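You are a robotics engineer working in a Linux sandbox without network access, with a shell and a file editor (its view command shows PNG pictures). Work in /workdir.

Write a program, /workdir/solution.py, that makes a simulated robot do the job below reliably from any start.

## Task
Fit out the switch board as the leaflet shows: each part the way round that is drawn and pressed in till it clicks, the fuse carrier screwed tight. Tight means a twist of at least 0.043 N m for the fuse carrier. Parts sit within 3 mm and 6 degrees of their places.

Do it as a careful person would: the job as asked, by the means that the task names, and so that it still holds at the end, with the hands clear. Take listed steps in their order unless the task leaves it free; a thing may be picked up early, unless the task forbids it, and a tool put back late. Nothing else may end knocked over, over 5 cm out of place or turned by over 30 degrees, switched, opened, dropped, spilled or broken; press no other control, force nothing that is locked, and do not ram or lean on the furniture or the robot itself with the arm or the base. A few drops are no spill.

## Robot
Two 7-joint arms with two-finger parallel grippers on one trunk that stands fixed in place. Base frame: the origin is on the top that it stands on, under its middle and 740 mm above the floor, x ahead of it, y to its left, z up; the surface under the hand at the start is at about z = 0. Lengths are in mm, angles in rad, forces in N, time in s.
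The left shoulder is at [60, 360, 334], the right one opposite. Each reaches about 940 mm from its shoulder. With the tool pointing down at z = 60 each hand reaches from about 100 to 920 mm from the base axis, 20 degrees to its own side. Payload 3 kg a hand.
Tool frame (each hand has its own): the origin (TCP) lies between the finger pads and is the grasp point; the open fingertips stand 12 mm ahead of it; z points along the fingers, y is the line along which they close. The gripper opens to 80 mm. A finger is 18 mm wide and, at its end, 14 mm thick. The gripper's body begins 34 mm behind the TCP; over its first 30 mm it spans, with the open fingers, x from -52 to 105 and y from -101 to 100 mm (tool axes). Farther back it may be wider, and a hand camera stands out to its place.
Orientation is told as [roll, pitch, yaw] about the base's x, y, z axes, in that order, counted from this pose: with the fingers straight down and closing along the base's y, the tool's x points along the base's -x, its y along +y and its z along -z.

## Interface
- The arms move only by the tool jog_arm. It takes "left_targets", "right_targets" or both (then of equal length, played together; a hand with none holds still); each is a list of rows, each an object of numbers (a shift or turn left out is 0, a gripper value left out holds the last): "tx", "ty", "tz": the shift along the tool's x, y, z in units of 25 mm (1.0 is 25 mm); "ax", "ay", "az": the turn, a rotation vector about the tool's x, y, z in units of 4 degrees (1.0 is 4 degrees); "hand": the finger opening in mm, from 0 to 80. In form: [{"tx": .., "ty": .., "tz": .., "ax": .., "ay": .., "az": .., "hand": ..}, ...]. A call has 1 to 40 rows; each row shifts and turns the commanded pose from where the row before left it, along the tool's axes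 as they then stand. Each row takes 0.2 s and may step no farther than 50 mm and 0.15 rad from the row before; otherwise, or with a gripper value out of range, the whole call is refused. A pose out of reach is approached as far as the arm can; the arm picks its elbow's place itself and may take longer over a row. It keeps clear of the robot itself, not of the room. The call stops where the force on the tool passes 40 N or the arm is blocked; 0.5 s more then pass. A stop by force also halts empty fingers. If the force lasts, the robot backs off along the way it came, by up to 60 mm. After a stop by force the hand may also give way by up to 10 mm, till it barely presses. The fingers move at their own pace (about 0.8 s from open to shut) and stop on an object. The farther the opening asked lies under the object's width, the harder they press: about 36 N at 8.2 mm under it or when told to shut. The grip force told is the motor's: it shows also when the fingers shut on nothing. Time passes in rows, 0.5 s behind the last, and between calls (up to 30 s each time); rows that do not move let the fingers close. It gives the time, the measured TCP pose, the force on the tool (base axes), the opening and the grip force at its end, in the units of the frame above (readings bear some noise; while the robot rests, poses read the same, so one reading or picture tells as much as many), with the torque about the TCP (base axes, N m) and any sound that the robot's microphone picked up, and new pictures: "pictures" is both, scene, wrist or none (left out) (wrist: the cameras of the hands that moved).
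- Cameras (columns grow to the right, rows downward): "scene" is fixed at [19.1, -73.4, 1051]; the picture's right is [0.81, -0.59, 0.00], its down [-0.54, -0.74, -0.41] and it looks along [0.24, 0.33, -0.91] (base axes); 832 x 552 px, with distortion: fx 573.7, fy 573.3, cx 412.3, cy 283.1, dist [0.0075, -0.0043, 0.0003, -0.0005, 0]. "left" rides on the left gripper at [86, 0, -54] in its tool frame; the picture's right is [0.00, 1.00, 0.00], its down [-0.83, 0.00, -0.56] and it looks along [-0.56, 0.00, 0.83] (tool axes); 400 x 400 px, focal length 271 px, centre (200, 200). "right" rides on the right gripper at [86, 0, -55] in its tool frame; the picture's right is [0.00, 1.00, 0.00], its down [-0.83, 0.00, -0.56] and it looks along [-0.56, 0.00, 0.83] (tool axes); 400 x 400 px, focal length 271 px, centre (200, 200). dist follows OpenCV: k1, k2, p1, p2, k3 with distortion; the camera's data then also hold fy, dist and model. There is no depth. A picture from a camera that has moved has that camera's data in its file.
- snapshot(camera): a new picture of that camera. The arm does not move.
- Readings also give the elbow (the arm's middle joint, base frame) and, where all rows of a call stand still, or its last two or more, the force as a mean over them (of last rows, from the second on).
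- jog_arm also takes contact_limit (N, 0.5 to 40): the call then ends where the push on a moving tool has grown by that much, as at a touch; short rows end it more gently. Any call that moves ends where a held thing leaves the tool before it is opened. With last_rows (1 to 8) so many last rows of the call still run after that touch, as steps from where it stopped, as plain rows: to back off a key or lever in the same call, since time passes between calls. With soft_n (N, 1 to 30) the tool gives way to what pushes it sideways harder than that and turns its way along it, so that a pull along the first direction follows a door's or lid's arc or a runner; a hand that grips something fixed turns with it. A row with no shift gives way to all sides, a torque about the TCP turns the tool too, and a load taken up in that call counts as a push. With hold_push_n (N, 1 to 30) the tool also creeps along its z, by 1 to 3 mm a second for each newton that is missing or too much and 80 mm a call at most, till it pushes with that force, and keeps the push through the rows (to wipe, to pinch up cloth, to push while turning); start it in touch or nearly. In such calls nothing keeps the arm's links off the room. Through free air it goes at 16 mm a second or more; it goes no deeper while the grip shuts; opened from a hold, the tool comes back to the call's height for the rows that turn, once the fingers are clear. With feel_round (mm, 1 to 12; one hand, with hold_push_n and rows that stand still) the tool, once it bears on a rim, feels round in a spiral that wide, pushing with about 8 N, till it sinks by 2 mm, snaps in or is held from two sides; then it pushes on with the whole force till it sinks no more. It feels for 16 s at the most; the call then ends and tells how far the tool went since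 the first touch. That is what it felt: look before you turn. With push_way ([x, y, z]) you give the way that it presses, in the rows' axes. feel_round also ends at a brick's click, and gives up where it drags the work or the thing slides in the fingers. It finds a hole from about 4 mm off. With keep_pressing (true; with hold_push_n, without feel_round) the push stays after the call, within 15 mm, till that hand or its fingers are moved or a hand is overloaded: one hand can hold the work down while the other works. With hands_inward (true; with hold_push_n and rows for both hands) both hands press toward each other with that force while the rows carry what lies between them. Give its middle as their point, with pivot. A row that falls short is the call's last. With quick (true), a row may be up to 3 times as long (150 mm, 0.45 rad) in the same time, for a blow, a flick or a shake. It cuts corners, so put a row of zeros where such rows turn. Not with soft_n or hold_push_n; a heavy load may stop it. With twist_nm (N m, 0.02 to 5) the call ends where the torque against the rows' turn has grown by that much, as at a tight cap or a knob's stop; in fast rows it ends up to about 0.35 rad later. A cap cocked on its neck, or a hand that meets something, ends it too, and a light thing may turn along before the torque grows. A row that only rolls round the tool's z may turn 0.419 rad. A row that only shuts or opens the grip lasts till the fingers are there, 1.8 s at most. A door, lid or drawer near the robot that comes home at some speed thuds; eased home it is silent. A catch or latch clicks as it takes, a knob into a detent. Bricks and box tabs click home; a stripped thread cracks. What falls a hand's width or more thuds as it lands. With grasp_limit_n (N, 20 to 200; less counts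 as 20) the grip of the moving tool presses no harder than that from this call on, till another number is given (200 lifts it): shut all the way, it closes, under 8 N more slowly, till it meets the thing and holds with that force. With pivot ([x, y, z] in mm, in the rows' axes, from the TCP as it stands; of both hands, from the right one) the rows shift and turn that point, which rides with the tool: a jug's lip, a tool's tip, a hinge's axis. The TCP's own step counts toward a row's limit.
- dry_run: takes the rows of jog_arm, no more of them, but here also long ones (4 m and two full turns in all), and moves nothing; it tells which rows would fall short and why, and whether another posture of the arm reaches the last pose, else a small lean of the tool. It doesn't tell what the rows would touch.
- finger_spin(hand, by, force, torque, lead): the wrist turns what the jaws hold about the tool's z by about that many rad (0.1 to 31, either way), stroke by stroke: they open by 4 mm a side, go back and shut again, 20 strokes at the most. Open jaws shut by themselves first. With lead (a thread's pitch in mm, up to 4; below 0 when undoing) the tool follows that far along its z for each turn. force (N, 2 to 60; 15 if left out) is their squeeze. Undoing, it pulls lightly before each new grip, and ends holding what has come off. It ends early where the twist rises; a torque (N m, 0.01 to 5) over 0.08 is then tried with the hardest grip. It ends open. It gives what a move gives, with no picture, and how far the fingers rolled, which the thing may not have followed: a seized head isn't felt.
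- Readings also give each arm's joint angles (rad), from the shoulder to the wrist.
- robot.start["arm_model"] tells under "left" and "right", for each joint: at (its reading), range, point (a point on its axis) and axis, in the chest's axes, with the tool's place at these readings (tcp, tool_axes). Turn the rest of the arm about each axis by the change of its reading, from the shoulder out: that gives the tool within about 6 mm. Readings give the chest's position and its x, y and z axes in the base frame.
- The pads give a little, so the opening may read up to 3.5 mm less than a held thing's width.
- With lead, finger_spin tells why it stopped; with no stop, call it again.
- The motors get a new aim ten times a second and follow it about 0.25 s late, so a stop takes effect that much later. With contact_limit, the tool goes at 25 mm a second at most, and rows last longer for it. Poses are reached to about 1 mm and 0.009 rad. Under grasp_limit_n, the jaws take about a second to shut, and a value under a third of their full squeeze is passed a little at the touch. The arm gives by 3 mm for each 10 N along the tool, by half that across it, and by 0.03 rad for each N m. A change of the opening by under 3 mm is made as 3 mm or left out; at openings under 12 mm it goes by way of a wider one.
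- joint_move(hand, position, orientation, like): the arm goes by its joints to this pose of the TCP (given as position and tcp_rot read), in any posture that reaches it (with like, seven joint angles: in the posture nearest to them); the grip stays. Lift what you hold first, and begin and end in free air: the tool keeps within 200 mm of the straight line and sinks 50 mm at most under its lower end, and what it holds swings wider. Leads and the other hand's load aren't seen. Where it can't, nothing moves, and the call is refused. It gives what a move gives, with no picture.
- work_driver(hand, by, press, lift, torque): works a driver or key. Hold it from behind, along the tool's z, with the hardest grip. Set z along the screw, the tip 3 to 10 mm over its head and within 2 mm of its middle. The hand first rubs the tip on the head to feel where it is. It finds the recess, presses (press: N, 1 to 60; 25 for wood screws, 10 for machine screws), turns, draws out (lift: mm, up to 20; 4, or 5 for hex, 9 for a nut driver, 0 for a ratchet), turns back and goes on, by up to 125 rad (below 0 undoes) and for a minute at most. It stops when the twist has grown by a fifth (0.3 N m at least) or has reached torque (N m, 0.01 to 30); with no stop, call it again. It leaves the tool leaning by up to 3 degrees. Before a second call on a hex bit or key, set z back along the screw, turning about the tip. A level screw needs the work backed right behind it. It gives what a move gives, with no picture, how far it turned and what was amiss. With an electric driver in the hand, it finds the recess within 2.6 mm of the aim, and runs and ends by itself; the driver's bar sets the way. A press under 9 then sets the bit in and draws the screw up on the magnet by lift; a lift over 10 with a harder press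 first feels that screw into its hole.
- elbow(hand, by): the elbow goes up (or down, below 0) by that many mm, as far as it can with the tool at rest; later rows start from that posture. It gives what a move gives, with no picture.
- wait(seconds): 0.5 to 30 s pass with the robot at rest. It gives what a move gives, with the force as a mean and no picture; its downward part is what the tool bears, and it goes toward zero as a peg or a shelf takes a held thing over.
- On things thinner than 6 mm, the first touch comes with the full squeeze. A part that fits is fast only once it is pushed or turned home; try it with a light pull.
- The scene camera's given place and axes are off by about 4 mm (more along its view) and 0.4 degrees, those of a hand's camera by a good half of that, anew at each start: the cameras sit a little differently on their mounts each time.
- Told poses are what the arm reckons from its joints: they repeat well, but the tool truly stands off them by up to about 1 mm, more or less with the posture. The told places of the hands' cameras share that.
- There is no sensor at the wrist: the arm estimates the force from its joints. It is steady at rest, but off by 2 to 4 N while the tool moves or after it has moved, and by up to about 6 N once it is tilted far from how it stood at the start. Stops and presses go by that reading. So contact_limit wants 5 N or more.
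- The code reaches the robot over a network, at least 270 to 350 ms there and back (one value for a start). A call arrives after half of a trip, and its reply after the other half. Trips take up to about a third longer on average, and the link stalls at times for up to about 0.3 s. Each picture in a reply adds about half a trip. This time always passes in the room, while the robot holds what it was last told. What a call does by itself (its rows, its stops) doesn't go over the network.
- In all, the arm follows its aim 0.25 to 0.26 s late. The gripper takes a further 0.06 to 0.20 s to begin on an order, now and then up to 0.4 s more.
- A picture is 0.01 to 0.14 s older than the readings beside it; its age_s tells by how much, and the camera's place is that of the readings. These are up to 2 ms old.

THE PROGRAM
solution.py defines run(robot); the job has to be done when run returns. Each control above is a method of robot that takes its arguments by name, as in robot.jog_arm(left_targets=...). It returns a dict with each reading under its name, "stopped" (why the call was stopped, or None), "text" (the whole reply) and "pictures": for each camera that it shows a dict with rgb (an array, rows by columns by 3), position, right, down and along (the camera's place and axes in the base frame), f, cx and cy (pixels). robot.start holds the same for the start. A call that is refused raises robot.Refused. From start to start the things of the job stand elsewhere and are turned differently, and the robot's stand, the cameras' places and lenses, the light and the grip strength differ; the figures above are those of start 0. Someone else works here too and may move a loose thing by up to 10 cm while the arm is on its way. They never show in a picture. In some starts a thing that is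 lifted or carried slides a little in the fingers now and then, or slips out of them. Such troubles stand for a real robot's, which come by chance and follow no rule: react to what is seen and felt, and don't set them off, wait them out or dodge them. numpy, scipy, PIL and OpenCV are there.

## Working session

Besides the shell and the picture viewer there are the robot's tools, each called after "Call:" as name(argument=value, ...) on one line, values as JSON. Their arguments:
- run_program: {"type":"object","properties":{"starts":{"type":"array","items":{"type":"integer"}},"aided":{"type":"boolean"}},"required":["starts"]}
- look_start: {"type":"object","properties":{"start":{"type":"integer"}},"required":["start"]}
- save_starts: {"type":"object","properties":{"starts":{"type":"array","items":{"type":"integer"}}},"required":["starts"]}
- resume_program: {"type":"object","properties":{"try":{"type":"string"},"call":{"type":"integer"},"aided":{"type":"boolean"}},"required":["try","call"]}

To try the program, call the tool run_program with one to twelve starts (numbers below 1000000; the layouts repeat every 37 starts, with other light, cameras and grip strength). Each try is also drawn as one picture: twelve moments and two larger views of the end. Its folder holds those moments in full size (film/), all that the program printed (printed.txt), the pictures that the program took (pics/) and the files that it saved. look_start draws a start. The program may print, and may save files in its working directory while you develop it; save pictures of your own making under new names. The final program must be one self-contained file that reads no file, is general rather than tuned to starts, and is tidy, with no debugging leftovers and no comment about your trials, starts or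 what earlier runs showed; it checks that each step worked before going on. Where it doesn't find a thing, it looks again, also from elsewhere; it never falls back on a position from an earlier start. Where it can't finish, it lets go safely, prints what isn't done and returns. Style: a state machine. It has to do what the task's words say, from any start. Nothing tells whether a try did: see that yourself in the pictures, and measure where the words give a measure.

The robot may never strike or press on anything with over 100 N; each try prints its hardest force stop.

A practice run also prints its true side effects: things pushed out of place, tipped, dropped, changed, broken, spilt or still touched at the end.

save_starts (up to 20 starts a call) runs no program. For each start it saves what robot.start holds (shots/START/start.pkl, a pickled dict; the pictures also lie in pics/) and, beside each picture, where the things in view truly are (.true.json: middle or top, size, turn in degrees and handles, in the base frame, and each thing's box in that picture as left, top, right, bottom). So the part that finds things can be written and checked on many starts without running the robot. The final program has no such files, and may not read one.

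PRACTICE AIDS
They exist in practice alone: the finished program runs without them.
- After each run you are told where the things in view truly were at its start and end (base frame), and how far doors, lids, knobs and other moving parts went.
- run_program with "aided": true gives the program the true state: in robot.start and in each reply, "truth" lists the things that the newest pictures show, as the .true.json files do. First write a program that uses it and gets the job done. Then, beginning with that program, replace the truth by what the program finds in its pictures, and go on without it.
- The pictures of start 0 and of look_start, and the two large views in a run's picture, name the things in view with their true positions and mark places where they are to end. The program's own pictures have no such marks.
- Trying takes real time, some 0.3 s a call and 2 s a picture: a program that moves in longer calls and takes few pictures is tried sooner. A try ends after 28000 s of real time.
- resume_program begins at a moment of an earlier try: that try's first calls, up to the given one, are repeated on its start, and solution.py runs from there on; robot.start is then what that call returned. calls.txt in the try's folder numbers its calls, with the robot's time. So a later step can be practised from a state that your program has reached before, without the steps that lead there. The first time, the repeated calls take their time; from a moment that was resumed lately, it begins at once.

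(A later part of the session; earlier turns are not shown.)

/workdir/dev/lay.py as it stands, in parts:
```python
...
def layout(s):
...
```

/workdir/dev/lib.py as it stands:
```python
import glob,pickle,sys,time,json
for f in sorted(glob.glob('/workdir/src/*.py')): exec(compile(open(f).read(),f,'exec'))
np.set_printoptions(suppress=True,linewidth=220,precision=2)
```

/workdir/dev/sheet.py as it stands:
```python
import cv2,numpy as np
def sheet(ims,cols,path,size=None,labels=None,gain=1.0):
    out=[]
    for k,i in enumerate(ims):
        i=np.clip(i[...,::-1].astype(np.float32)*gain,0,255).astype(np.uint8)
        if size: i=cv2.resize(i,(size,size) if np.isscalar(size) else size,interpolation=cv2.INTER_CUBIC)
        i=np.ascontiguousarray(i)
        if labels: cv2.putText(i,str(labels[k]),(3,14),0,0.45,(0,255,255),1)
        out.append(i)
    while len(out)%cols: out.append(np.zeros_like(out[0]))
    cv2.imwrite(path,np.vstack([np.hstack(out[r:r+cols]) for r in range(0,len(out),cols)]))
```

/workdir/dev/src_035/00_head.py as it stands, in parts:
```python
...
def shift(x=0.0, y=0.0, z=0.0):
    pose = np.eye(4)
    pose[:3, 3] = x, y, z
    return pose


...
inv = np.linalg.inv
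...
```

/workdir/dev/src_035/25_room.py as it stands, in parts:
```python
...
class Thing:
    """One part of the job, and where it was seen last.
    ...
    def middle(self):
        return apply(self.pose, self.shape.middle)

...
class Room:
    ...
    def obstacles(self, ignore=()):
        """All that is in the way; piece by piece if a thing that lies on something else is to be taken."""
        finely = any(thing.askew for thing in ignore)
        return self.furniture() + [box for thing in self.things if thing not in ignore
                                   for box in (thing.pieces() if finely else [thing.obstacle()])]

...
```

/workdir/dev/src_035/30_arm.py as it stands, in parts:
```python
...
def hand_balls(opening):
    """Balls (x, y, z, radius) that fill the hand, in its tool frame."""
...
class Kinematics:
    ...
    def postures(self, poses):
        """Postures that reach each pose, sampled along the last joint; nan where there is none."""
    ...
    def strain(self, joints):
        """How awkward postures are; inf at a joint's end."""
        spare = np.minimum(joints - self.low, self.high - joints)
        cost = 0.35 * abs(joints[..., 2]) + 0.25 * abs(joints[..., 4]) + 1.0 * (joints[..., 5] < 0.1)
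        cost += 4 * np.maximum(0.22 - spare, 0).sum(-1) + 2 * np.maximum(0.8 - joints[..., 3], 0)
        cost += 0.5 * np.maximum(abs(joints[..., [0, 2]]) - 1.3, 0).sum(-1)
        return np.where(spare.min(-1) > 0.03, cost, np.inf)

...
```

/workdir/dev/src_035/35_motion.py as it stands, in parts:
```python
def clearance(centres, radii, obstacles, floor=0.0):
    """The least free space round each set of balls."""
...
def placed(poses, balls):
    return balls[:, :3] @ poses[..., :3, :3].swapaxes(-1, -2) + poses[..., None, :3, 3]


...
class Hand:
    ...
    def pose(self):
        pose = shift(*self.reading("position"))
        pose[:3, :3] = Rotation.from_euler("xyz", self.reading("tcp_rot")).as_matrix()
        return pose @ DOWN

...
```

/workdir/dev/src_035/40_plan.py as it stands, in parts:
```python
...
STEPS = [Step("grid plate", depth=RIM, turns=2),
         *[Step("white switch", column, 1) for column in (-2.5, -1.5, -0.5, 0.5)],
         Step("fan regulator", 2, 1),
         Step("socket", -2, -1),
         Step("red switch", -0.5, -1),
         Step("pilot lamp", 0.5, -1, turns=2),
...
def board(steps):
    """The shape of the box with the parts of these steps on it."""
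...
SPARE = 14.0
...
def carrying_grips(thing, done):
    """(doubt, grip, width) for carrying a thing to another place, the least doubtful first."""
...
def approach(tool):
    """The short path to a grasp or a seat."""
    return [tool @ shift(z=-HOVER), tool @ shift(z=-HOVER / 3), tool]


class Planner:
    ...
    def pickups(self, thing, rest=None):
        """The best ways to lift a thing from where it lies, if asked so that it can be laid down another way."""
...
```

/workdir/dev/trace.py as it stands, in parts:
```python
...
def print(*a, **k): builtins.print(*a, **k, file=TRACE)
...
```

Call:
run_program(starts=[25,26,27,28,29,30])

```text
start 25: the program ran to its end; ended at 1594 s after 741 calls; force stops 0; side effects: none; picture: runs/036_start25/film.png
truly, at the start (base frame, mm): wooden back box middle [378.0, 133.0, 25.0], turned -83.0 degrees; grid plate middle [440.0, 379.0, 8.0], turned -87.0 degrees; white switch middle [389.0, -179.0, 11.0], turned 99.0 degrees; white switch middle [265.0, -70.0, 11.0], turned -169.0 degrees; white switch middle [144.0, -167.0, 11.0], turned -86.0 degrees; white switch middle [190.0, 155.0, 11.0], turned -159.0 degrees; fan regulator middle [491.0, -86.0, 22.0], turned 172.0 degrees; socket module middle [518.0, -236.0, 16.0], turned 131.0 degrees; red switch middle [513.0, 79.0, 11.0], turned -176.0 degrees; pilot lamp middle [141.0, 31.0, 11.0], turned -140.0 degrees; fuse holder middle [308.0, -139.0, 11.0], turned -92.0 degrees; charging port middle [326.0, -21.0, 11.0], turned 167.0 degrees; fuse carrier middle [180.0, 286.0, 8.0], turned 136.0 degrees; leaflet middle [645.0, 124.0, 133.0], turned -90.0 degrees; drive middle [382.0, 595.0, 58.0], turned -180.0 degrees; fuse stand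 middle [263.0, 385.0, 12.0], turned -90.0 degrees
truly, at the end (base frame, mm): wooden back box middle [378.0, 134.0, 25.0], turned -82.0 degrees; grid plate middle [378.0, 134.0, 50.0], turned -82.0 degrees; white switch middle [410.0, 174.0, 55.0], turned -82.0 degrees; white switch middle [407.0, 198.0, 55.0], turned -82.0 degrees; white switch middle [413.0, 151.0, 54.0], turned -82.0 degrees; white switch middle [417.0, 128.0, 54.0], turned -82.0 degrees; fan regulator middle [421.0, 93.0, 58.0], turned -82.0 degrees; socket module middle [335.0, 176.0, 52.0], turned -82.0 degrees; red switch middle [340.0, 141.0, 55.0], turned -83.0 degrees; pilot lamp middle [343.0, 118.0, 54.0], turned 98.0 degrees; fuse holder middle [346.0, 94.0, 53.0], turned -82.0 degrees; charging port middle [350.0, 71.0, 53.0], turned -82.0 degrees; fuse carrier middle [346.0, 94.0, 66.0], turned -118.0 degrees; regulator knob middle [170.0, 379.0, 8.0], turned 28.0 degrees; network card middle [329.0, 694.0, 36.0], turned 180.0 degrees; drive middle [382.0, 595.0, 58.0], turned -180.0 degrees
FETCH: the white switch is not where it was
FETCH: the red switch slipped out of the fingers
CHOOSE: neither hand can bring the knob to its seat
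CHOOSE: neither hand can bring the knob to its seat
CHOOSE: neither hand can bring the knob to its seat
CHOOSE: neither hand can bring the knob to its seat
CHOOSE: neither hand can bring the knob to its seat
CHOOSE: neither hand can bring the knob to its seat
CHOOSE: neither hand can bring the knob to its seat
CHOOSE: neither hand can bring the knob to its seat
CHOOSE: neither hand can bring the knob to its seat
CHOOSE: neither hand can bring the knob to its seat
CHOOSE: neither hand can bring the knob to its seat
CHOOSE: neither hand can bring the knob to its seat
CHOOSE: neither hand can bring the knob to its seat
CHOOSE: neither hand can bring the knob to its seat
CHOOSE: neither hand can bring the knob to its seat
Not done: the knob is not fitted.

start 26: the program ran to its end; ended at 1083 s after 558 calls; force stops 0; side effects: none; picture: runs/036_start26/film.png
truly, at the start (base frame, mm): wooden back box middle [424.0, 88.0, 25.0], turned -8.0 degrees; grid plate middle [388.0, 318.0, 8.0], turned -95.0 degrees; white switch middle [215.0, -113.0, 11.0], turned 139.0 degrees; white switch middle [328.0, -43.0, 11.0], turned 78.0 degrees; white switch middle [251.0, 146.0, 11.0], turned -39.0 degrees; white switch middle [245.0, 13.0, 11.0], turned 174.0 degrees; fan regulator middle [338.0, -115.0, 22.0], turned -26.0 degrees; socket module middle [359.0, -218.0, 16.0], turned -179.0 degrees; red switch middle [491.0, -195.0, 11.0], turned -134.0 degrees; pilot lamp middle [156.0, -241.0, 11.0], turned -2.0 degrees; fuse holder middle [181.0, -39.0, 11.0], turned -106.0 degrees; charging port middle [117.0, -125.0, 11.0], turned -114.0 degrees; fuse carrier middle [199.0, 75.0, 8.0], turned -150.0 degrees; regulator knob middle [250.0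, 245.0, 8.0], turned -153.0 degrees; leaflet middle [648.0, 71.0, 133.0], turned -90.0 degrees; key cap middle [356.0, -345.0, 7.0], turned -113.0 degrees
truly, at the end (base frame, mm): wooden back box middle [422.0, 90.0, 25.0], turned -8.0 degrees; grid plate middle [422.0, 90.0, 50.0], turned 172.0 degrees; white switch middle [475.0, 45.0, 55.0], turned 172.0 degrees; white switch middle [405.0, 54.0, 55.0], turned 172.0 degrees; white switch middle [429.0, 51.0, 55.0], turned 172.0 degrees; white switch middle [452.0, 48.0, 55.0], turned 172.0 degrees; fan regulator middle [370.0, 60.0, 58.0], turned 172.0 degrees; socket module middle [474.0, 119.0, 52.0], turned 172.0 degrees; red switch middle [439.0, 124.0, 55.0], turned 172.0 degrees; pilot lamp middle [416.0, 128.0, 54.0], turned 172.0 degrees; fuse holder middle [393.0, 131.0, 53.0], turned 172.0 degrees; charging port middle [369.0, 135.0, 53.0], turned 172.0 degrees; fuse carrier middle [393.0, 131.0, 67.0], turned -60.0 degrees; regulator knob middle [370.0, 60.0, 77.0], turned 171.0 degrees; drive middle [382.0, 545.0, 58.0], turned -180.0 degrees; power module middle [329.0, 545.0, 30.0], turned -180.0 degrees

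start 27: the program ran to its end; ended at 1652 s after 739 calls; force stops 0; side effects: none; picture: runs/036_start27/film.png
truly, at the start (base frame, mm): wooden back box middle [358.0, 330.0, 25.0], turned -90.0 degrees; grid plate middle [420.0, 570.0, 8.0], turned -98.0 degrees; white switch middle [386.0, 60.0, 11.0], turned 64.0 degrees; white switch middle [472.0, 51.0, 11.0], turned -180.0 degrees; white switch middle [227.0, 298.0, 11.0], turned -99.0 degrees; white switch middle [317.0, -25.0, 11.0], turned 21.0 degrees; fan regulator middle [377.0, 163.0, 22.0], turned -121.0 degrees; socket module middle [196.0, 133.0, 16.0], turned 28.0 degrees; red switch middle [461.0, 122.0, 11.0], turned -51.0 degrees; pilot lamp middle [497.0, 259.0, 11.0], turned -143.0 degrees; fuse holder middle [186.0, -58.0, 11.0], turned 116.0 degrees; charging port middle [299.0, 62.0, 11.0], turned -71.0 degrees; fuse carrier middle [220.0, 570.0, 8.0], turned 89.0 degrees; regulator knob middle [501.0, 335.0, 8.0], turned -42.0 degrees; fuse stand middle [263.0, 585.0, 12.0], turned -90.0 degrees; leaflet middle [644.0, 318.0, 133.0], turned -91.0 degrees
truly, at the end (base frame, mm): wooden back box middle [361.0, 267.0, 25.0], turned -91.0 degrees; grid plate middle [361.0, 267.0, 50.0], turned 89.0 degrees; white switch middle [324.0, 209.0, 55.0], turned 90.0 degrees; white switch middle [324.0, 256.0, 55.0], turned 89.0 degrees; white switch middle [325.0, 280.0, 54.0], turned 90.0 degrees; white switch middle [324.0, 233.0, 55.0], turned 90.0 degrees; fan regulator middle [325.0, 315.0, 58.0], turned 89.0 degrees; socket module middle [398.0, 220.0, 52.0], turned 89.0 degrees; red switch middle [398.0, 255.0, 55.0], turned 90.0 degrees; pilot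 lamp middle [399.0, 279.0, 54.0], turned 89.0 degrees; fuse holder middle [399.0, 302.0, 52.0], turned 89.0 degrees; charging port middle [399.0, 326.0, 53.0], turned 89.0 degrees; fuse carrier middle [399.0, 302.0, 66.0], turned -125.0 degrees; regulator knob middle [325.0, 315.0, 77.0], turned 11.0 degrees; fuse stand middle [263.0, 585.0, 12.0], turned -90.0 degrees; key chart middle [587.0, -310.0, 133.0], turned -90.0 degrees
FETCH: the grid plate is not where it was

start 28: the program ran to its end; ended at 1298 s after 663 calls; force stops 0; side effects: none; picture: runs/036_start28/film.png
truly, at the start (base frame, mm): wooden back box middle [358.0, 130.0, 25.0], turned -90.0 degrees; grid plate middle [404.0, 345.0, 8.0], turned -102.0 degrees; white switch middle [190.0, 155.0, 11.0], turned -157.0 degrees; white switch middle [329.0, 5.0, 11.0], turned -82.0 degrees; white switch middle [324.0, -120.0, 11.0], turned -61.0 degrees; white switch middle [133.0, 30.0, 11.0], turned -58.0 degrees; fan regulator middle [485.0, 95.0, 22.0], turned 34.0 degrees; socket module middle [400.0, -187.0, 16.0], turned 163.0 degrees; red switch middle [215.0, 25.0, 11.0], turned -63.0 degrees; pilot lamp middle [446.0, -52.0, 11.0], turned 45.0 degrees; fuse holder middle [241.0, -163.0, 11.0], turned -160.0 degrees; charging port middle [274.0, -56.0, 11.0], turned -81.0 degrees; fuse carrier middle [269.0, 314.0, 8.0], turned 88.0 degrees; regulator knob middle [214.0, 330.0, 8.0], turned -149.0 degrees; leaflet middle [633.0, 126.0, 133.0], turned -89.0 degrees; fuse stand middle [263.0, 385.0, 12.0], turned -90.0 degrees
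truly, at the end (base frame, mm): wooden back box middle [358.0, 131.0, 25.0], turned -90.0 degrees; grid plate middle [358.0, 131.0, 50.0], turned -90.0 degrees; white switch middle [395.0, 167.0, 54.0], turned -90.0 degrees; white switch middle [395.0, 143.0, 55.0], turned -90.0 degrees; white switch middle [395.0, 190.0, 55.0], turned -90.0 degrees; white switch middle [395.0, 120.0, 54.0], turned -90.0 degrees; fan regulator middle [395.0, 84.0, 58.0], turned -90.0 degrees; socket module middle [321.0, 178.0, 52.0], turned -90.0 degrees; red switch middle [321.0, 143.0, 55.0], turned -90.0 degrees; pilot lamp middle [321.0, 119.0, 54.0], turned -90.0 degrees; fuse holder middle [321.0, 96.0, 53.0], turned -90.0 degrees; charging port middle [321.0, 72.0, 53.0], turned -90.0 degrees; fuse carrier middle [321.0, 96.0, 67.0], turned -136.0 degrees; regulator knob middle [395.0, 84.0, 76.0], turned -159.0 degrees; drive middle [382.0, 595.0, 58.0], turned -180.0 degrees; wireless adaptor middle [276.0, 595.0, 28.0], turned -90.0 degrees
FETCH: the white switch slipped out of the fingers

start 29: the program ran to its end; ended at 1220 s after 606 calls; force stops 0; side effects: none; picture: runs/036_start29/film.png
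truly, at the start (base frame, mm): wooden back box middle [338.0, 93.0, 25.0], turned -87.0 degrees; grid plate middle [414.0, 310.0, 8.0], turned -84.0 degrees; white switch middle [134.0, 4.0, 11.0], turned -139.0 degrees; white switch middle [432.0, -192.0, 11.0], turned 12.0 degrees; white switch middle [436.0, -88.0, 11.0], turned 50.0 degrees; white switch middle [383.0, -265.0, 11.0], turned -137.0 degrees; fan regulator middle [493.0, 119.0, 22.0], turned 129.0 degrees; socket module middle [522.0, -224.0, 16.0], turned -25.0 degrees; red switch middle [253.0, -228.0, 11.0], turned -55.0 degrees; pilot lamp middle [239.0, -56.0, 11.0], turned -57.0 degrees; fuse holder middle [134.0, 125.0, 11.0], turned 78.0 degrees; charging port middle [369.0, -134.0, 11.0], turned -6.0 degrees; fuse carrier middle [481.0, 45.0, 8.0], turned -173.0 degrees; regulator knob middle [209.0, 63.0, 8.0], turned 152.0 degrees; leaflet middle [646.0, 62.0, 133.0], turned -91.0 degrees; key chart middle [587.0, -560.0, 133.0], turned -90.0 degrees
truly, at the end (base frame, mm): wooden back box middle [339.0, 95.0, 25.0], turned -87.0 degrees; grid plate middle [339.0, 95.0, 50.0], turned -87.0 degrees; white switch middle [377.0, 85.0, 54.0], turned -86.0 degrees; white switch middle [376.0, 109.0, 54.0], turned -87.0 degrees; white switch middle [373.0, 156.0, 55.0], turned -87.0 degrees; white switch middle [374.0, 132.0, 55.0], turned -87.0 degrees; fan regulator middle [379.0, 50.0, 58.0], turned -87.0 degrees; socket module middle [300.0, 140.0, 52.0], turned -87.0 degrees; red switch middle [302.0, 104.0, 55.0], turned -86.0 degrees; pilot lamp middle [303.0, 81.0, 54.0], turned -87.0 degrees; fuse holder middle [304.0, 57.0, 53.0], turned -87.0 degrees; charging port middle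 [306.0, 34.0, 53.0], turned 93.0 degrees; fuse carrier middle [304.0, 57.0, 67.0], turned -120.0 degrees; regulator knob middle [379.0, 50.0, 78.0], turned -37.0 degrees; network card middle [329.0, 644.0, 36.0], turned 180.0 degrees; drive middle [382.0, 645.0, 58.0], turned -180.0 degrees

start 30: the program ran to its end; ended at 1366 s after 698 calls; force stops 0; side effects: none; picture: runs/036_start30/film.png
truly, at the start (base frame, mm): wooden back box middle [394.0, 415.0, 25.0], turned 69.0 degrees; grid plate middle [441.0, 643.0, 8.0], turned -91.0 degrees; white switch middle [421.0, 76.0, 11.0], turned -29.0 degrees; white switch middle [228.0, 453.0, 11.0], turned 180.0 degrees; white switch middle [392.0, 210.0, 11.0], turned 83.0 degrees; white switch middle [590.0, 179.0, 11.0], turned -94.0 degrees; fan regulator middle [216.0, 350.0, 22.0], turned 97.0 degrees; socket module middle [263.0, 69.0, 16.0], turned -78.0 degrees; red switch middle [521.0, 86.0, 11.0], turned -103.0 degrees; pilot lamp middle [188.0, 92.0, 11.0], turned -40.0 degrees; fuse holder middle [188.0, 217.0, 11.0], turned -47.0 degrees; charging port middle [339.0, 53.0, 11.0], turned 61.0 degrees; fuse carrier middle [189.0, 646.0, 8.0], turned -136.0 degrees; fuse stand middle [263.0, 685.0, 12.0], turned -90.0 degrees; wireless adaptor middle [276.0, 895.0, 28.0], turned -90.0 degrees; coin cell middle [223.0, 895.0, 18.0], turned -90.0 degrees
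truly, at the end (base frame, mm): wooden back box middle [450.0, 330.0, 25.0], turned 0.0 degrees; grid plate middle [450.0, 330.0, 50.0], turned -180.0 degrees; white switch middle [486.0, 293.0, 55.0], turned -179.0 degrees; white switch middle [439.0, 293.0, 55.0], turned -180.0 degrees; white switch middle [462.0, 293.0, 55.0], turned -179.0 degrees; white switch middle [509.0, 293.0, 54.0], turned -180.0 degrees; fan regulator middle [404.0, 293.0, 58.0], turned -180.0 degrees; socket module middle [497.0, 367.0, 52.0], turned -180.0 degrees; red switch middle [462.0, 367.0, 55.0], turned -179.0 degrees; pilot lamp middle [438.0, 367.0, 54.0], turned -180.0 degrees; fuse holder middle [415.0, 366.0, 53.0], turned -180.0 degrees; charging port middle [391.0, 367.0, 53.0], turned -180.0 degrees; fuse carrier middle [415.0, 366.0, 67.0], turned 10.0 degrees; regulator knob middle [404.0, 293.0, 77.0], turned 76.0 degrees; fuse stand middle [263.0, 685.0, 12.0], turned -90.0 degrees
FETCH: the fuse carrier is not where it was
```

View /workdir/runs/036_start25/film.png

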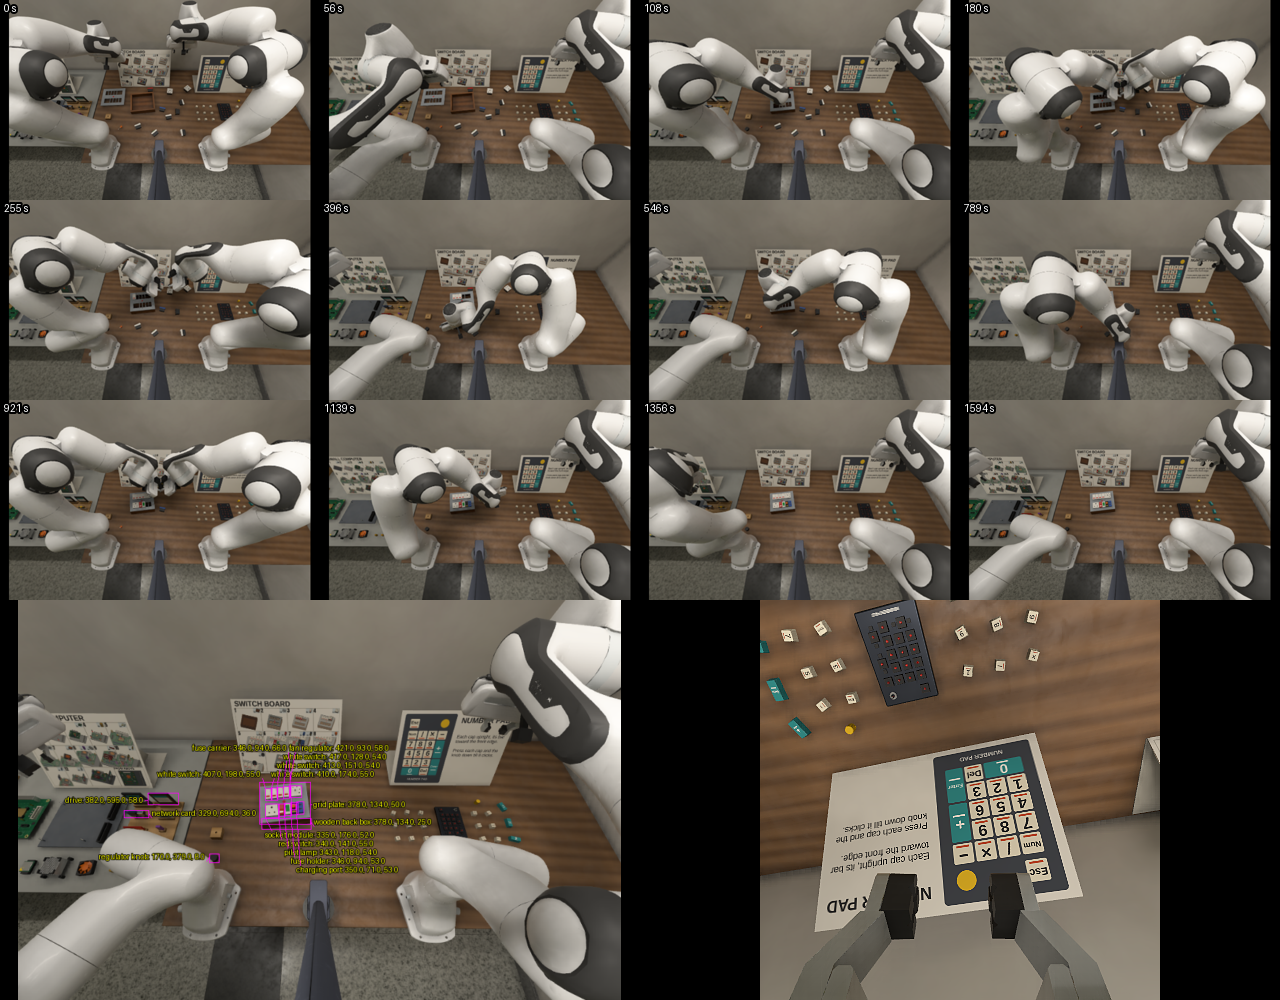

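```bash
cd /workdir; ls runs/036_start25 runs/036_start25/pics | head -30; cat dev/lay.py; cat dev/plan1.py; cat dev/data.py
```

```text
runs/036_start25:
calls.txt
film
film.png
pics
printed.txt
solution.py

runs/036_start25/pics:
000_left.json
000_left.png
000_right.json
000_right.png
000_scene.json
000_scene.png
006_right.json
006_right.png
009_right.json
009_right.png
012_right.json
012_right.png
014_right.json
014_right.png
018_left.json
018_left.png
021_left.json
021_left.png
023_left.json
023_left.png
026_left.json
exec(open('dev/data.py').read())
class Fake:
    Refused=RuntimeError
    def __init__(s,start): s.start=start
def layout(s):
    T={}
    for f in glob.glob(f'shots/{s}/pics/*.true.json'):
        d=json.load(open(f)); d=d if isinstance(d,list) else d.get('things',d)
        for t in d: T[(t['name'],tuple(round(x) for x in t['centre']))]=t
    job=Job(Fake(pickle.load(open(f'shots/{s}/start.pkl','rb')))); room=job.room; room.leaflets=[]
    for t in T.values():
        t.setdefault('tilt',0)
        if NM.get(t['name'],t['name']) in SHAPES and abs(t['centre'][2])<30:
            n,p=true_pose(t); room.things.append(Thing(n,rested(SHAPES[n],p,t['centre'])))
        elif abs(t['centre'][2]-133)<3: room.leaflets.append(leaflet(shift(*t['centre'][:2])@turn(Z,(t['yaw']+90)*DEG)@shift(-97)))
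    ys=[t.middle[1]+(110 if t.kind in BIG_PARTS else 45) for t in room.things]
    room.edge=max(max(ys),545); room.neighbour=Obstacle.between((0,room.edge+85,0),(725,2000,115))
    room.base=next(t for t in room.things if t.kind=='back box')
    for h in job.hands: put(h,h.parked)
    return job
def put(h,q):
    P=h.arm.tool_poses(q[None])[0]; h.readings[h.name+'_joint angles']=q; h.readings[h.name+'_position']=P[:3,3]; h.readings[h.name+'_tcp_rot']=Rotation.from_matrix((P@DOWN)[:3,:3]).as_euler('xyz')
exec(open('dev/lay.py').read())
def simulate(job,s):
    room=job.room; P=job.planner; out=[]; t0=time.time(); n=0
    while room.steps and n<30:
        step=room.steps[0]; parts=[t for t in room.things if t.kind==step.kind]
        if parts:
            way=P.preparation() if room.done<2 else NO_WAY; tag='P' if way else ''
            way=way or P.next_way(parts); th=way.thing or parts[0]
            txt='%s%s%s%s %.1f'%(tag,'B'*bool(way.spare),th.kind.split()[-1][:4],tuple(th.middle[:2].round().astype(int).tolist()),way.cost)
            if way and way.purpose is State.SET_DOWN:
                room.things.remove(th)
                poses,later=P.destinations(th,th.pose,way.spare); c,_=P.grasp_costs(way.hand,th,poses,[way.grip]*len(poses),way.width)
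                th.pose=poses[(c+later).argmin()]; n+=1; room.things.append(th)
                out.append(txt+('>%d,%d'%tuple(th.middle[:2]) if th is room.base else '')); continue
            room.things.remove(th)
            if way.cost>3.5: out.append(txt+'!!'*(not way))
        room.done+=1; room.base.kind='board'; room.base.shape=board(STEPS[:room.done])
    print(s,' '.join(out).replace(', ',','),'%.0fs'%(time.time()-t0),flush=True)
for s in sys.argv[1:]:
    if '_' in s:
        R=Run(s); job=R.job(min(k[0] for k in R.saves if k[1]=='CHOOSE'),'CHOOSE'); job.planner.site=None
    else: job=layout(int(s))
    simulate(job,s)
import pickle,sys; sys.path.insert(0,'dev')
from sheet import *
exec(open('dev/lib.py').read())
exec(open('dev/trace.py').read().split('import builtins')[0])
NM={'socket module':'socket','regulator knob':'knob','wooden back box':'back box'}
def true_pose(t):
    n=NM.get(t['name'],t['name']); sh=SHAPES[n]
    return n,shift(*t['centre'])@turn(Z,t['yaw']*DEG)@turn(Y,-t['tilt']*DEG)@shift(*-sh.middle)
def truths(r): return [true_pose(t) for t in r['truth'] if NM.get(t['name'],t['name']) in SHAPES]
np.set_printoptions(precision=2,suppress=True,linewidth=220)
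Thing.askew=False; Job.place=None; Job.looked=False
class H:
    def __init__(s,name): s.name=name; s.mount=np.eye(4); s.bench=np.array([4.4,.25,-.28])
class Run:
    """Views and saved job states of a traced run."""
    def __init__(s,name):
        s.dir=glob.glob(f'runs/{name}*')[0]; looks,s.saves=pickle.load(open(s.dir+'/log.pkl','rb')); s.looks={r['n']:r for r in looks}
        last=s.job(max(s.saves)[0]); s.hands={h.name:h for h in last.hands}
    def job(s,n,state=None):
        j=loads(s.saves[max(k for k in s.saves if k[0]<=n and state in (None,k[1]))]); j.room.__dict__.setdefault('fallen',set()); j.room.__dict__.setdefault('bumps',[]); return j
    def view(s,n):
        r=s.looks[n]; h=H(r['hand']); h.pose,h.opening=r['pose'],r['opening']; h.mount,h.bench=s.hands[h.name].mount,s.hands[h.name].bench
        f=sorted(glob.glob(f"{s.dir}/pics/*t.png"),key=lambda f:int(f.split('/')[-1].split('_')[0]))[-len(s.looks):][sorted(s.looks).index(n)]; pic=json.load(open(f[:-3]+'json')); pic['rgb']=cv2.imread(f)[...,::-1]
        v=View(h,pic).behind_fingers(); v.raw=pic['rgb']; v.rec=r; return v
def overlay(sh,T,v,size=320,reach=2,backdrop='table',pad=10):
    P,d,w,_=find_edges(sh,T,v,reach,backdrop); px=v.project(P); a=np.clip(v.project(apply(T,sh.corners)),0,400)
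    m=(a.min(0)+a.max(0))/2; s=size/(np.ptp(a,axis=0).max()+pad); A=np.array([[s,0,size/2-m[0]*s],[0,s,size/2-m[1]*s]])
    im=cv2.warpAffine(np.uint8(255*(np.clip(v.image,0,255)/255)**.7),A,(size,size),flags=cv2.INTER_CUBIC)
    for q,dd,ww in zip(px@A[:,:2].T+A[:,2],d,w): cv2.circle(im,tuple(int(round(a)) for a in q),1,(0,255,255) if abs(dd)<.8 and ww>.1 else (255,0,255),-1)
    return im
```

Call:
save_starts(starts=[25,26,27,28,29,30])

```text
shots/25: start.pkl, pics/000_scene.true.json, pics/000_right.true.json, pics/000_left.true.json
shots/26: start.pkl, pics/000_scene.true.json, pics/000_right.true.json, pics/000_left.true.json
shots/27: start.pkl, pics/000_scene.true.json, pics/000_right.true.json, pics/000_left.true.json
shots/28: start.pkl, pics/000_scene.true.json, pics/000_right.true.json, pics/000_left.true.json
shots/29: start.pkl, pics/000_scene.true.json, pics/000_right.true.json, pics/000_left.true.json
shots/30: start.pkl, pics/000_scene.true.json, pics/000_right.true.json, pics/000_left.true.json
```

```bash
cd /workdir && cat > dev/t48.py <<'EOF'
exec(open('dev/lay.py').read())
job=layout(25); room=job.room; P=job.planner
print([(t.kind,t.middle.round()) for t in room.things])
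knob=Thing('knob',shift(170,379,0)); stand=next(t for t in room.things if t.kind=='fuse stand')
room.done=12; room.base.kind='board'; room.base.shape=board(STEPS[:12]); room.things=[room.base,stand,knob]
print('shoulders',[h.arm.shoulder for h in job.hands])
print('pickups',[(w.cost,w.hand.name) for w in P.pickups(knob)])
grips=carrying_grips(knob,12); print(len(grips))
for hand in job.hands:
    balls=hand_balls(28+SPARE)
    paths=np.array([approach(knob.pose@inv(g)) for _,g,_ in grips])
    obs=room.obstacles([knob])
    free=np.array([clearance(placed(paths,balls),balls[:,3],[o],floor=-100).min(1) for o in obs])
    fl=(placed(paths,balls)[...,2]-balls[:,3]).min((1,2))
    ok=(free.min(0)>0)&(fl>=0)
    print(hand.name,'hand free',ok.sum(),'best',free.min(0)[fl>=0].max())
    for i in np.argsort(-np.where(fl>=0,free.min(0),-99))[:12]:
        every=hand.arm.postures(paths[i]); st=hand.arm.strain(every)
        print('  ',grips[i][0].round(2),paths[i,2][:3,2],paths[i,2][:3,1],paths[i,2][:3,3],'free %.1f'%free[:,i].min(),free[:,i].argmin(),'strain',np.nanmin(st,1))
EOF
python3 dev/t48.py
```

```text
[('back box', array([378., 133.,  25.])), ('grid plate', array([440., 379.,   8.])), ('white switch', array([ 389., -179.,   11.])), ('white switch', array([265., -70.,  11.])), ('white switch', array([ 144., -167.,   11.])), ('white switch', array([190., 155.,  11.])), ('fan regulator', array([491., -86.,  21.])), ('socket', array([ 518., -236.,   16.])), ('red switch', array([513.,  79.,  11.])), ('pilot lamp', array([141.,  31.,  11.])), ('fuse holder', array([ 308., -139.,   11.])), ('charging port', array([326., -21.,  11.])), ('fuse carrier', array([180., 286.,   8.])), ('fuse stand', array([263., 385.,  12.]))]
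shoulders [array([  60. , -360.1,  334.1]), array([ 60. , 359.9, 334.1])]
pickups []
1584
right hand free 0 best -5.964109146113415
   1.12 [-0.45 -0.26 -0.86] [ 0.5  -0.87  0.  ] [175.86 382.38  16.92] free -6.0 6 strain [inf inf inf]
   1.7 [-0.45 -0.26 -0.86] [ 0.5  -0.87  0.  ] [175.86 382.38  18.92] free -6.0 6 strain [inf inf inf]
   1.7 [-0.5   0.13 -0.86] [-0.26 -0.97  0.  ] [176.56 377.24  18.92] free -7.2 16 strain [0.17 0.18 0.19]
   1.12 [-0.5   0.13 -0.86] [-0.26 -0.97  0.  ] [176.56 377.24  16.92] free -7.4 16 strain [0.17 0.18 0.19]
   2.14 [-0.69 -0.4  -0.6 ] [-0.5   0.87  0.  ] [175.86 382.38  18.41] free -9.2 6 strain [inf inf inf]
   1.56 [-0.69 -0.4  -0.6 ] [-0.5   0.87  0.  ] [175.86 382.38  16.41] free -9.2 6 strain [inf inf inf]
   1.12 [-0.36 -0.36 -0.86] [ 0.71 -0.71 -0.  ] [174.75 383.75  16.92] free -9.4 6 strain [inf inf inf]
   1.7 [-0.36 -0.36 -0.86] [ 0.71 -0.71 -0.  ] [174.75 383.75  18.92] free -9.4 6 strain [inf inf inf]
   1.56 [-0.56 -0.56 -0.6 ] [-0.71  0.71  0.  ] [174.75 383.75  16.41] free -10.1 6 strain [inf inf inf]
   2.14 [-0.56 -0.56 -0.6 ] [-0.71  0.71  0.  ] [174.75 383.75  18.41] free -10.1 6 strain [inf inf inf]
   1.7 [-0.45  0.26 -0.86] [-0.5  -0.87 -0.  ] [175.86 375.62  18.92] free -11.6 6 strain [0.21 0.22 0.21]
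   1.12 [-0.45  0.26 -0.86] [-0.5  -0.87 -0.  ] [175.86 375.62  16.92] free -11.6 6 strain [0.21 0.22 0.21]
left hand free 0 best -5.964109146113415
   1.12 [-0.45 -0.26 -0.86] [ 0.5  -0.87  0.  ] [175.86 382.38  16.92] free -6.0 6 strain [ inf 3.02 2.46]
   1.7 [-0.45 -0.26 -0.86] [ 0.5  -0.87  0.  ] [175.86 382.38  18.92] free -6.0 6 strain [ inf 3.06 2.49]
   1.7 [-0.5   0.13 -0.86] [-0.26 -0.97  0.  ] [176.56 377.24  18.92] free -7.2 16 strain [ inf 2.81 2.55]
   1.12 [-0.5   0.13 -0.86] [-0.26 -0.97  0.  ] [176.56 377.24  16.92] free -7.4 16 strain [ inf 2.78 2.52]
   2.14 [-0.69 -0.4  -0.6 ] [-0.5   0.87  0.  ] [175.86 382.38  18.41] free -9.2 6 strain [1.01 1.31 1.86]
   1.56 [-0.69 -0.4  -0.6 ] [-0.5   0.87  0.  ] [175.86 382.38  16.41] free -9.2 6 strain [1.   1.3  1.42]
   1.12 [-0.36 -0.36 -0.86] [ 0.71 -0.71 -0.  ] [174.75 383.75  16.92] free -9.4 6 strain [ inf 2.79 2.38]
   1.7 [-0.36 -0.36 -0.86] [ 0.71 -0.71 -0.  ] [174.75 383.75  18.92] free -9.4 6 strain [ inf 2.83 2.41]
   1.56 [-0.56 -0.56 -0.6 ] [-0.71  0.71  0.  ] [174.75 383.75  16.41] free -10.1 6 strain [1.14 1.37  inf]
   2.14 [-0.56 -0.56 -0.6 ] [-0.71  0.71  0.  ] [174.75 383.75  18.41] free -10.1 6 strain [1.15 1.38  inf]
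   1.7 [-0.45  0.26 -0.86] [-0.5  -0.87 -0.  ] [175.86 375.62  18.92] free -11.6 6 strain [ inf 2.75 2.47]
   1.12 [-0.45  0.26 -0.86] [-0.5  -0.87 -0.  ] [175.86 375.62  16.92] free -11.6 6 strain [ inf 2.72 2.44]
```

```bash
cd /workdir && cat dev/mk.py; ls dev; cat dev/h4.py | head -30; sed -n 80,140p dev/trace.py; grep -l dry_run dev/*.py
```

```text
"""mk.py [stop=STATE,n] [resume=run,call,STATE] [hook=file]"""
import sys,glob,pickle,base64
a=dict(x.split('=') for x in sys.argv[1:])
s=''.join(open(f).read() for f in sorted(glob.glob('/workdir/src/*.py')))+open('/workdir/dev/trace.py').read()
stop=a.get('stop'); s+='STOP = %r\n'%((stop.split(',')[0],int(stop.split(',')[1])) if stop else None,)
res=None
if 'resume' in a:
    run,n,st=a['resume'].split(','); saves=pickle.load(open(glob.glob(f'/workdir/runs/{run}*/log.pkl')[0],'rb'))[1]
    res=(int(n),st,base64.b64encode(saves[int(n),st]).decode())
s+='RESUME = %r\nHOOK = None\n'%(res,)
if 'hook' in a: s+=open(a['hook']).read()
open('/workdir/solution.py','w').write(s); compile(s,'solution.py','exec')
base.py
data.py
det.py
drops.py
ed.py
faces.py
final_036.py
fol.py
geo.py
geo2.py
geo3.py
h1.py
h2.py
h3.py
h4.py
h5.py
hdrop.py
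hpile.py
kin.py
lay.py
lib.py
mk.py
moved.py
noway.py
plan1.py
plan2.py
refuse.py
routes.py
sheet.py
show.py
src_032
src_033
src_034
src_035
surv.py
t1.py
t2.py
t3.py
t30.py
t31.py
t32.py
t33.py
t34.py
t35.py
t36.py
t37.py
t38.py
t4.py
t40.py
t41.py
t42.py
t43.py
t44.py
t45.py
t46.py
t47.py
t48.py
t5.py
t6.py
t7.py
trace.py
def HOOK(job,R):
    first=[STEPS[i] for i in (0,9,11,5,12)]; STEPS[:]=first+[s for s in STEPS if s not in first]
    Planner.preparation=lambda s: NO_WAY
    job.work()
            if hand.load: print('   entered', twist(hand.pose, j.aim(0)))
    G['fit'], G['tell_apart'], G['best_fit'], G['face_match'], Hand.press, Job.enter = _fit, _tell, _best, _face, _press, _enter
    Hand.look, Thing.follow, Hand.measure_grip = _look, _follow, _grip
    for st in State:
        if st is State.END: continue
        def wrap(fn, st=st):
            def go(self):
                R.state = st.name; R.saves[R.n, st.name] = dumps(self); c = time.process_time(); n0 = len(FITS)
                if st is not State.CHOOSE: print('#%d %.0fs %s %s' % (R.n, R.clock, st.name, self.step.kind if self.room.steps else ''))
                if STOP and (st.name, self.room.done) == STOP: return State.END
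                try: out = fn(self)
                except Setback: raise
                except Exception: print('CRASH', traceback.format_exc()[-700:]); raise
                if st is State.CHOOSE and out is State.FETCH:
                    w = self.way; print('   way %.1f' % w.cost, w.thing.kind, w.thing.middle.round(), w.hand.name, w.purpose.name, 'tilt %.0f' % (np.arccos(min(1, -(w.thing.pose @ inv(w.grip))[2, 2])) / DEG), 'w', w.width, 'cpu %.1f' % (time.process_time() - c))
                if st is State.HAND_OVER: print('   fits', np.array(FITS[n0:]))
                if st in (State.SURVEY, State.LOOK_AROUND):
                    print('   things', '; '.join('%s%s %d,%d%s' % (t.kind, '!' if t.sure else '', *t.middle[:2], ' ASKEW z%.0f' % t.middle[2] if t.askew else '') for t in self.room.things), 'clutter', len(self.room.clutter))
                return out
            return go
        setattr(Job, st.name.lower(), wrap(getattr(Job, st.name.lower())))
FITS, VERBOSE = [], True
def Job_fresh(job, R): return [Hand(h.name, h.arm, R, h.readings, job.room).parked for h in job.hands]
def run(robot):
    R = _R(robot)
    if RESUME:
        R.n, first, blob = RESUME
        job = loads(base64.b64decode(blob), R); job.hands[0].readings.update(robot.start)
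        for h, f in zip(job.hands, Job_fresh(job, R)): h.parked = f
    else:
        job, first = Job(R), 'RISE'
    install(job, R)
    if first != 'RISE': Job.rise = lambda self: State[first]
    try:
        HOOK(job, R) if HOOK else job.work()
    except Exception:
        traceback.print_exc(); print(traceback.format_exc()[-900:])
    finally:
        R.saves[R.n, 'LAST'] = dumps(job)
        pickle.dump((R.looks, R.saves), open('log.pkl', 'wb'))
        print('END #%d %.0fs fitted %d cpu %.0f' % (R.n, R.clock, job.room.done, time.process_time()))
        open('trace.txt', 'w').write(TRACE.getvalue()); builtins.print(TRACE.getvalue().splitlines()[-1])
dev/h1.py
dev/t1.py
dev/t4.py
dev/t5.py
```

```bash
cd /workdir && cat dev/h1.py; ls runs | head -40; grep -h -i "dry" -A3 runs/01[0-9]*/printed.txt | head -40
```

```text
def HOOK(job,R):
    job.rise(); job.survey()
    L,Rt=sorted(job.hands,key=lambda h:-h.side)
    rec=[]
    def probe(h,A,B,tag):
        P=h.pose; rows=[]
        s=twist(P,A); rows.append(dict(zip(("tx","ty","tz","ax","ay","az"),np.r_[s[:3]/25,s[3:]/(4*DEG)].tolist())))
        s=twist(A,B)/38; rows+=[dict(zip(("tx","ty","tz"),(s[:3]/25).tolist()))]*38
        r=R.r.dry_run(**{h.name+'_targets':rows}); rec.append((h.name,A,B,tag,r['text'],{k:v for k,v in r.items() if k!='text'}))
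    for h,target,outs,r0,r1 in ((Rt,(0,0),(-60,-30,0,25),190,50),(L,(0,0),(0,30,60),190,50),(Rt,(60,360),(-70,-35,0),240,90)):
        for out in outs:
            d=turn(Z,out*DEG)[:3,0]
            for yaw,tilts in ((0,(0,-15,-30)),(180,(0,30,45,55)),(90,(0,)),(45,(0,-25)),(135,(45,)),(225,(45,))):
                for tilt in tilts:
                    def pose(r): return shift(*(np.r_[target,17]+r*d))@turn(Z,(out+yaw+180)*DEG)@DOWN@turn(Y,tilt*DEG)
                    A,B=pose(r0+60*(yaw%180>0)),pose(r1+60*(yaw%180>0)); H=raised(A,150)
                    c,q=h.reach([[H]],h.balls(),ignore=job.room.things)
                    if not np.isfinite(c[0]): continue
                    try: job.go(h,q[0],H)
                    except Setback as e: print(e); continue
                    probe(h,A,B,(target,out,yaw,tilt))
    pickle.dump(rec,open('dry.pkl','wb')); print(len(rec)); print(rec[0][4][:600])
    # box
    box=job.base; G=[]
    for k in range(4):
        half=(PLATE_SIZE[k%2]-WALL)/2
        for f in (0,np.pi): G.append(inv(turn(Z,k*np.pi/2)@shift(half,0,BOX_HEIGHT-8)@turn(Z,np.pi/2+f)@DOWN))
    best=min((c,i,h.name,q.tolist()) for h in job.hands for i,(c,q) in enumerate(zip(*job.planner.grasp_costs(h,box,[box.pose]*8,G,WALL+10))))
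    print(best); h=[x for x in job.hands if x.name==best[2]][0]; g=G[best[1]]
    job.go(h,np.array(best[3]),approach(box.pose@inv(g))[0]); h.set_fingers(36); print(box.follow([h.look()],.4))
    h.ease(box.pose@inv(g),'box'); h.set_fingers(0); print('w',h.opening,h.reading('force'))
    h.slide(raised(h.pose,25),5); print('F',h.reading('force'),h.reading('wrist_torque')); h.look()
    goal=raised(shift(75,0)@box.pose@turn(Z,0)@inv(g),25); h.slide(goal,5); h.slide(raised(h.pose,-27),3,contact_limit=8); h.set_fingers(36); h.withdraw(70); h.look(); h.park()
002_start1
004_start1
005_start1
006_start1
007_start1
008_start1
009_start0
009_start11
009_start15
009_start2
009_start5
009_start6
010_start0
011_start0
012_start0
013_start0
014_start0
015_start0
016_start15
017_start21
017_start8
018_start21
019_start21
020_start21
021_start8
022_start8
023_start8
024_start8
025_start1
025_start5
026_start1
026_start2
026_start3
026_start5
027_start37
027_start41
027_start43
027_start44
027_start46
027_start47
```

```bash
cd /workdir && ls runs/016_start15; cat > dev/t49.py <<'EOF'
exec(open('dev/lay.py').read())
rec=pickle.load(open('runs/016_start15/dry.pkl','rb'))
seen=set()
for name,A,B,tag,text,d in rec:
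    if tag[0]!=(0,0):
        print(tag,text[:330].replace('\n',' '))
print(rec[-1][5].keys())
EOF
python3 dev/t49.py
```

```text
calls.txt
dry.pkl
film.png
log.pkl
printed.txt
solution.py
((60, 360), -70, 0, 0) right hand would fall short: row 24, 25, 26, 27, 28, 29, 30, 31, 32, 33, 34, 35, 36, 37, 38, 39 (row 24: the arm would meet the robot's body; short by 6.0 mm and 0.0 rad; no clear posture reaches the last pose from here)
((60, 360), -70, 0, -15) right hand would fall short: row 27, 28, 29, 30, 31, 32, 33, 34, 35, 36, 37, 38, 39 (row 27: the arm would meet the robot's body; short by 5.0 mm and 0.0 rad; no clear posture reaches the last pose from here)
((60, 360), -70, 0, -30) right hand would fall short: row 31, 32, 33, 34, 35, 36, 37, 38, 39 (row 31: the arm would meet the robot's body; short by 4.0 mm and 0.0 rad; no clear posture reaches the last pose from here)
((60, 360), -70, 180, 0) right hand would fall short: row 9, 10, 11, 12, 13, 14, 15, 16, 17, 18, 19, 20, 21, 22, 23, 24, 25, 26, 27, 28, 29, 30, 31, 32, 33, 34, 35, 36, 37, 38, 39 (row 9: the arm would meet the robot's body; short by 4.0 mm and 0.0 rad; no clear posture reaches the last pose from here)
((60, 360), -70, 180, 30) right hand would fall short: row 21, 22, 23, 24, 25, 26, 27, 28, 29, 30, 31, 32, 33, 34, 35, 36, 37, 38, 39 (row 21: the arm would meet the robot's body; short by 3.0 mm and 0.0 rad; no clear posture reaches the last pose from here)
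((60, 360), -70, 180, 45) right hand would fall short: row 28, 29, 30, 31, 32, 33, 34, 35, 36, 37, 38, 39 (row 28: the arm would meet the robot's body; short by 3.0 mm and 0.0 rad; no clear posture reaches the last pose from here; it does with the tool turned by [0.489, 0.175, 0.0] rad about the base axes)
((60, 360), -70, 180, 55) right hand would fall short: row 33, 34, 35, 36, 37, 38, 39 (row 33: the arm would meet the robot's body; short by 5.0 mm and 0.0 rad; no clear posture reaches the last pose from here; it does with the tool turned by [0.279, 0.332, 0.297] rad about the base axes)
((60, 360), -70, 90, 0) right hand would fall short: row 27, 28, 29, 30, 31, 32, 33, 34, 35, 36, 37, 38, 39 (row 27: the arm would meet the robot's body; short by 6.0 mm and 0.0 rad; no clear posture reaches the last pose from here)
((60, 360), -70, 45, 0) right hand would fall short: row 33, 34, 35, 36, 37, 38, 39 (row 33: the arm would meet the robot's body; short by 5.0 mm and 0.0 rad; no clear posture reaches the last pose from here; it does with the tool turned by [0.227, 0.471, 0.0] rad about the base axes)
((60, 360), -70, 45, -25) every row is in reach
((60, 360), -70, 225, 45) every row is in reach
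((60, 360), -35, 0, 0) right hand would fall short: row 24, 25, 26, 27, 28, 29, 30, 31, 32, 33, 34, 35, 36, 37, 38, 39 (row 24: the arm would meet the robot's body; short by 6.0 mm and 0.0 rad; no clear posture reaches the last pose from here)
((60, 360), -35, 0, -15) right hand would fall short: row 27, 28, 29, 30, 31, 32, 33, 34, 35, 36, 37, 38, 39 (row 27: the arm would meet the robot's body; short by 5.0 mm and 0.0 rad; no clear posture reaches the last pose from here)
((60, 360), -35, 0, -30) right hand would fall short: row 31, 32, 33, 34, 35, 36, 37, 38, 39 (row 31: the arm would meet the robot's body; short by 5.0 mm and 0.0 rad; no clear posture reaches the last pose from here)
((60, 360), -35, 180, 0) right hand would fall short: row 9, 10, 11, 12, 13, 14, 15, 16, 17, 18, 19, 20, 21, 22, 23, 24, 25, 26, 27, 28, 29, 30, 31, 32, 33, 34, 35, 36, 37, 38, 39 (row 9: the arm would meet the robot's body; short by 4.0 mm and 0.0 rad; no clear posture reaches the last pose from here)
((60, 360), -35, 180, 30) right hand would fall short: row 22, 23, 24, 25, 26, 27, 28, 29, 30, 31, 32, 33, 34, 35, 36, 37, 38, 39 (row 22: the arm would meet the robot's body; short by 6.0 mm and 0.0 rad; no clear posture reaches the last pose from here)
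((60, 360), -35, 180, 45) right hand would fall short: row 28, 29, 30, 31, 32, 33, 34, 35, 36, 37, 38, 39 (row 28: the arm would meet the robot's body; short by 4.0 mm and 0.0 rad; no clear posture reaches the last pose from here; it does with the tool turned by [0.297, 0.436, 0.0] rad about the base axes)
((60, 360), -35, 180, 55) right hand would fall short: row 33, 34, 35, 36, 37, 38, 39 (row 33: the arm would meet the robot's body; short by 5.0 mm and 0.0 rad; no clear posture reaches the last pose from here; it does with the tool turned by [0.297, 0.436, 0.0] rad about the base axes)
((60, 360), -35, 90, 0) right hand would fall short: row 27, 28, 29, 30, 31, 32, 33, 34, 35, 36, 37, 38, 39 (row 27: the arm would meet the robot's body; short by 6.0 mm and 0.0 rad; no clear posture reaches the last pose from here)
((60, 360), -35, 45, 0) right hand would fall short: row 33, 34, 35, 36, 37, 38, 39 (row 33: the arm would meet the robot's body; short by 4.0 mm and 0.0 rad; no clear posture reaches the last pose from here; it does with the tool turned by [-0.087, 0.524, 0.0] rad about the base axes)
((60, 360), -35, 45, -25) every row is in reach
((60, 360), -35, 135, 45) every row is in reach
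((60, 360), -35, 225, 45) every row is in reach
((60, 360), 0, 0, 0) right hand would fall short: row 24, 25, 26, 27, 28, 29, 30, 31, 32, 33, 34, 35, 36, 37, 38, 39 (row 24: the arm would meet the robot's body; short by 3.0 mm and 0.0 rad; no clear posture reaches the last pose from here)
((60, 360), 0, 0, -15) right hand would fall short: row 28, 29, 30, 31, 32, 33, 34, 35, 36, 37, 38, 39 (row 28: the arm would meet the other arm; short by 7.0 mm and 0.0 rad; no clear posture reaches the last pose from here)
((60, 360), 0, 0, -30) right hand would fall short: row 32, 33, 34, 35, 36, 37, 38, 39 (row 32: the arm would meet the robot's body; short by 6.0 mm and 0.0 rad; no clear posture reaches the last pose from here)
((60, 360), 0, 180, 0) right hand would fall short: row 10, 11, 12, 13, 14, 15, 16, 17, 18, 19, 20, 21, 22, 23, 24, 25, 26, 27, 28, 29, 30, 31, 32, 33, 34, 35, 36, 37, 38, 39 (row 10: the arm would meet the robot's body; short by 6.0 mm and 0.0 rad; no clear posture reaches the last pose from here)
((60, 360), 0, 180, 30) right hand would fall short: row 22, 23, 24, 25, 26, 27, 28, 29, 30, 31, 32, 33, 34, 35, 36, 37, 38, 39 (row 22: the arm would meet the robot's body; short by 5.0 mm and 0.0 rad; no clear posture reaches the last pose from here)
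((60, 360), 0, 90, 0) right hand would fall short: row 27, 28, 29, 30, 31, 32, 33, 34, 35, 36, 37, 38, 39 (row 27: the arm would meet the robot's body; short by 4.0 mm and 0.0 rad; no clear posture reaches the last pose from here)
((60, 360), 0, 45, 0) right hand would fall short: row 34, 35, 36, 37, 38, 39 (row 34: the arm would meet the robot's body; short by 3.0 mm and 0.0 rad; no clear posture reaches the last pose from here)
((60, 360), 0, 135, 45) every row is in reach
dict_keys(['stopped', 'every row is in reach', 'truth', 'pictures'])
```

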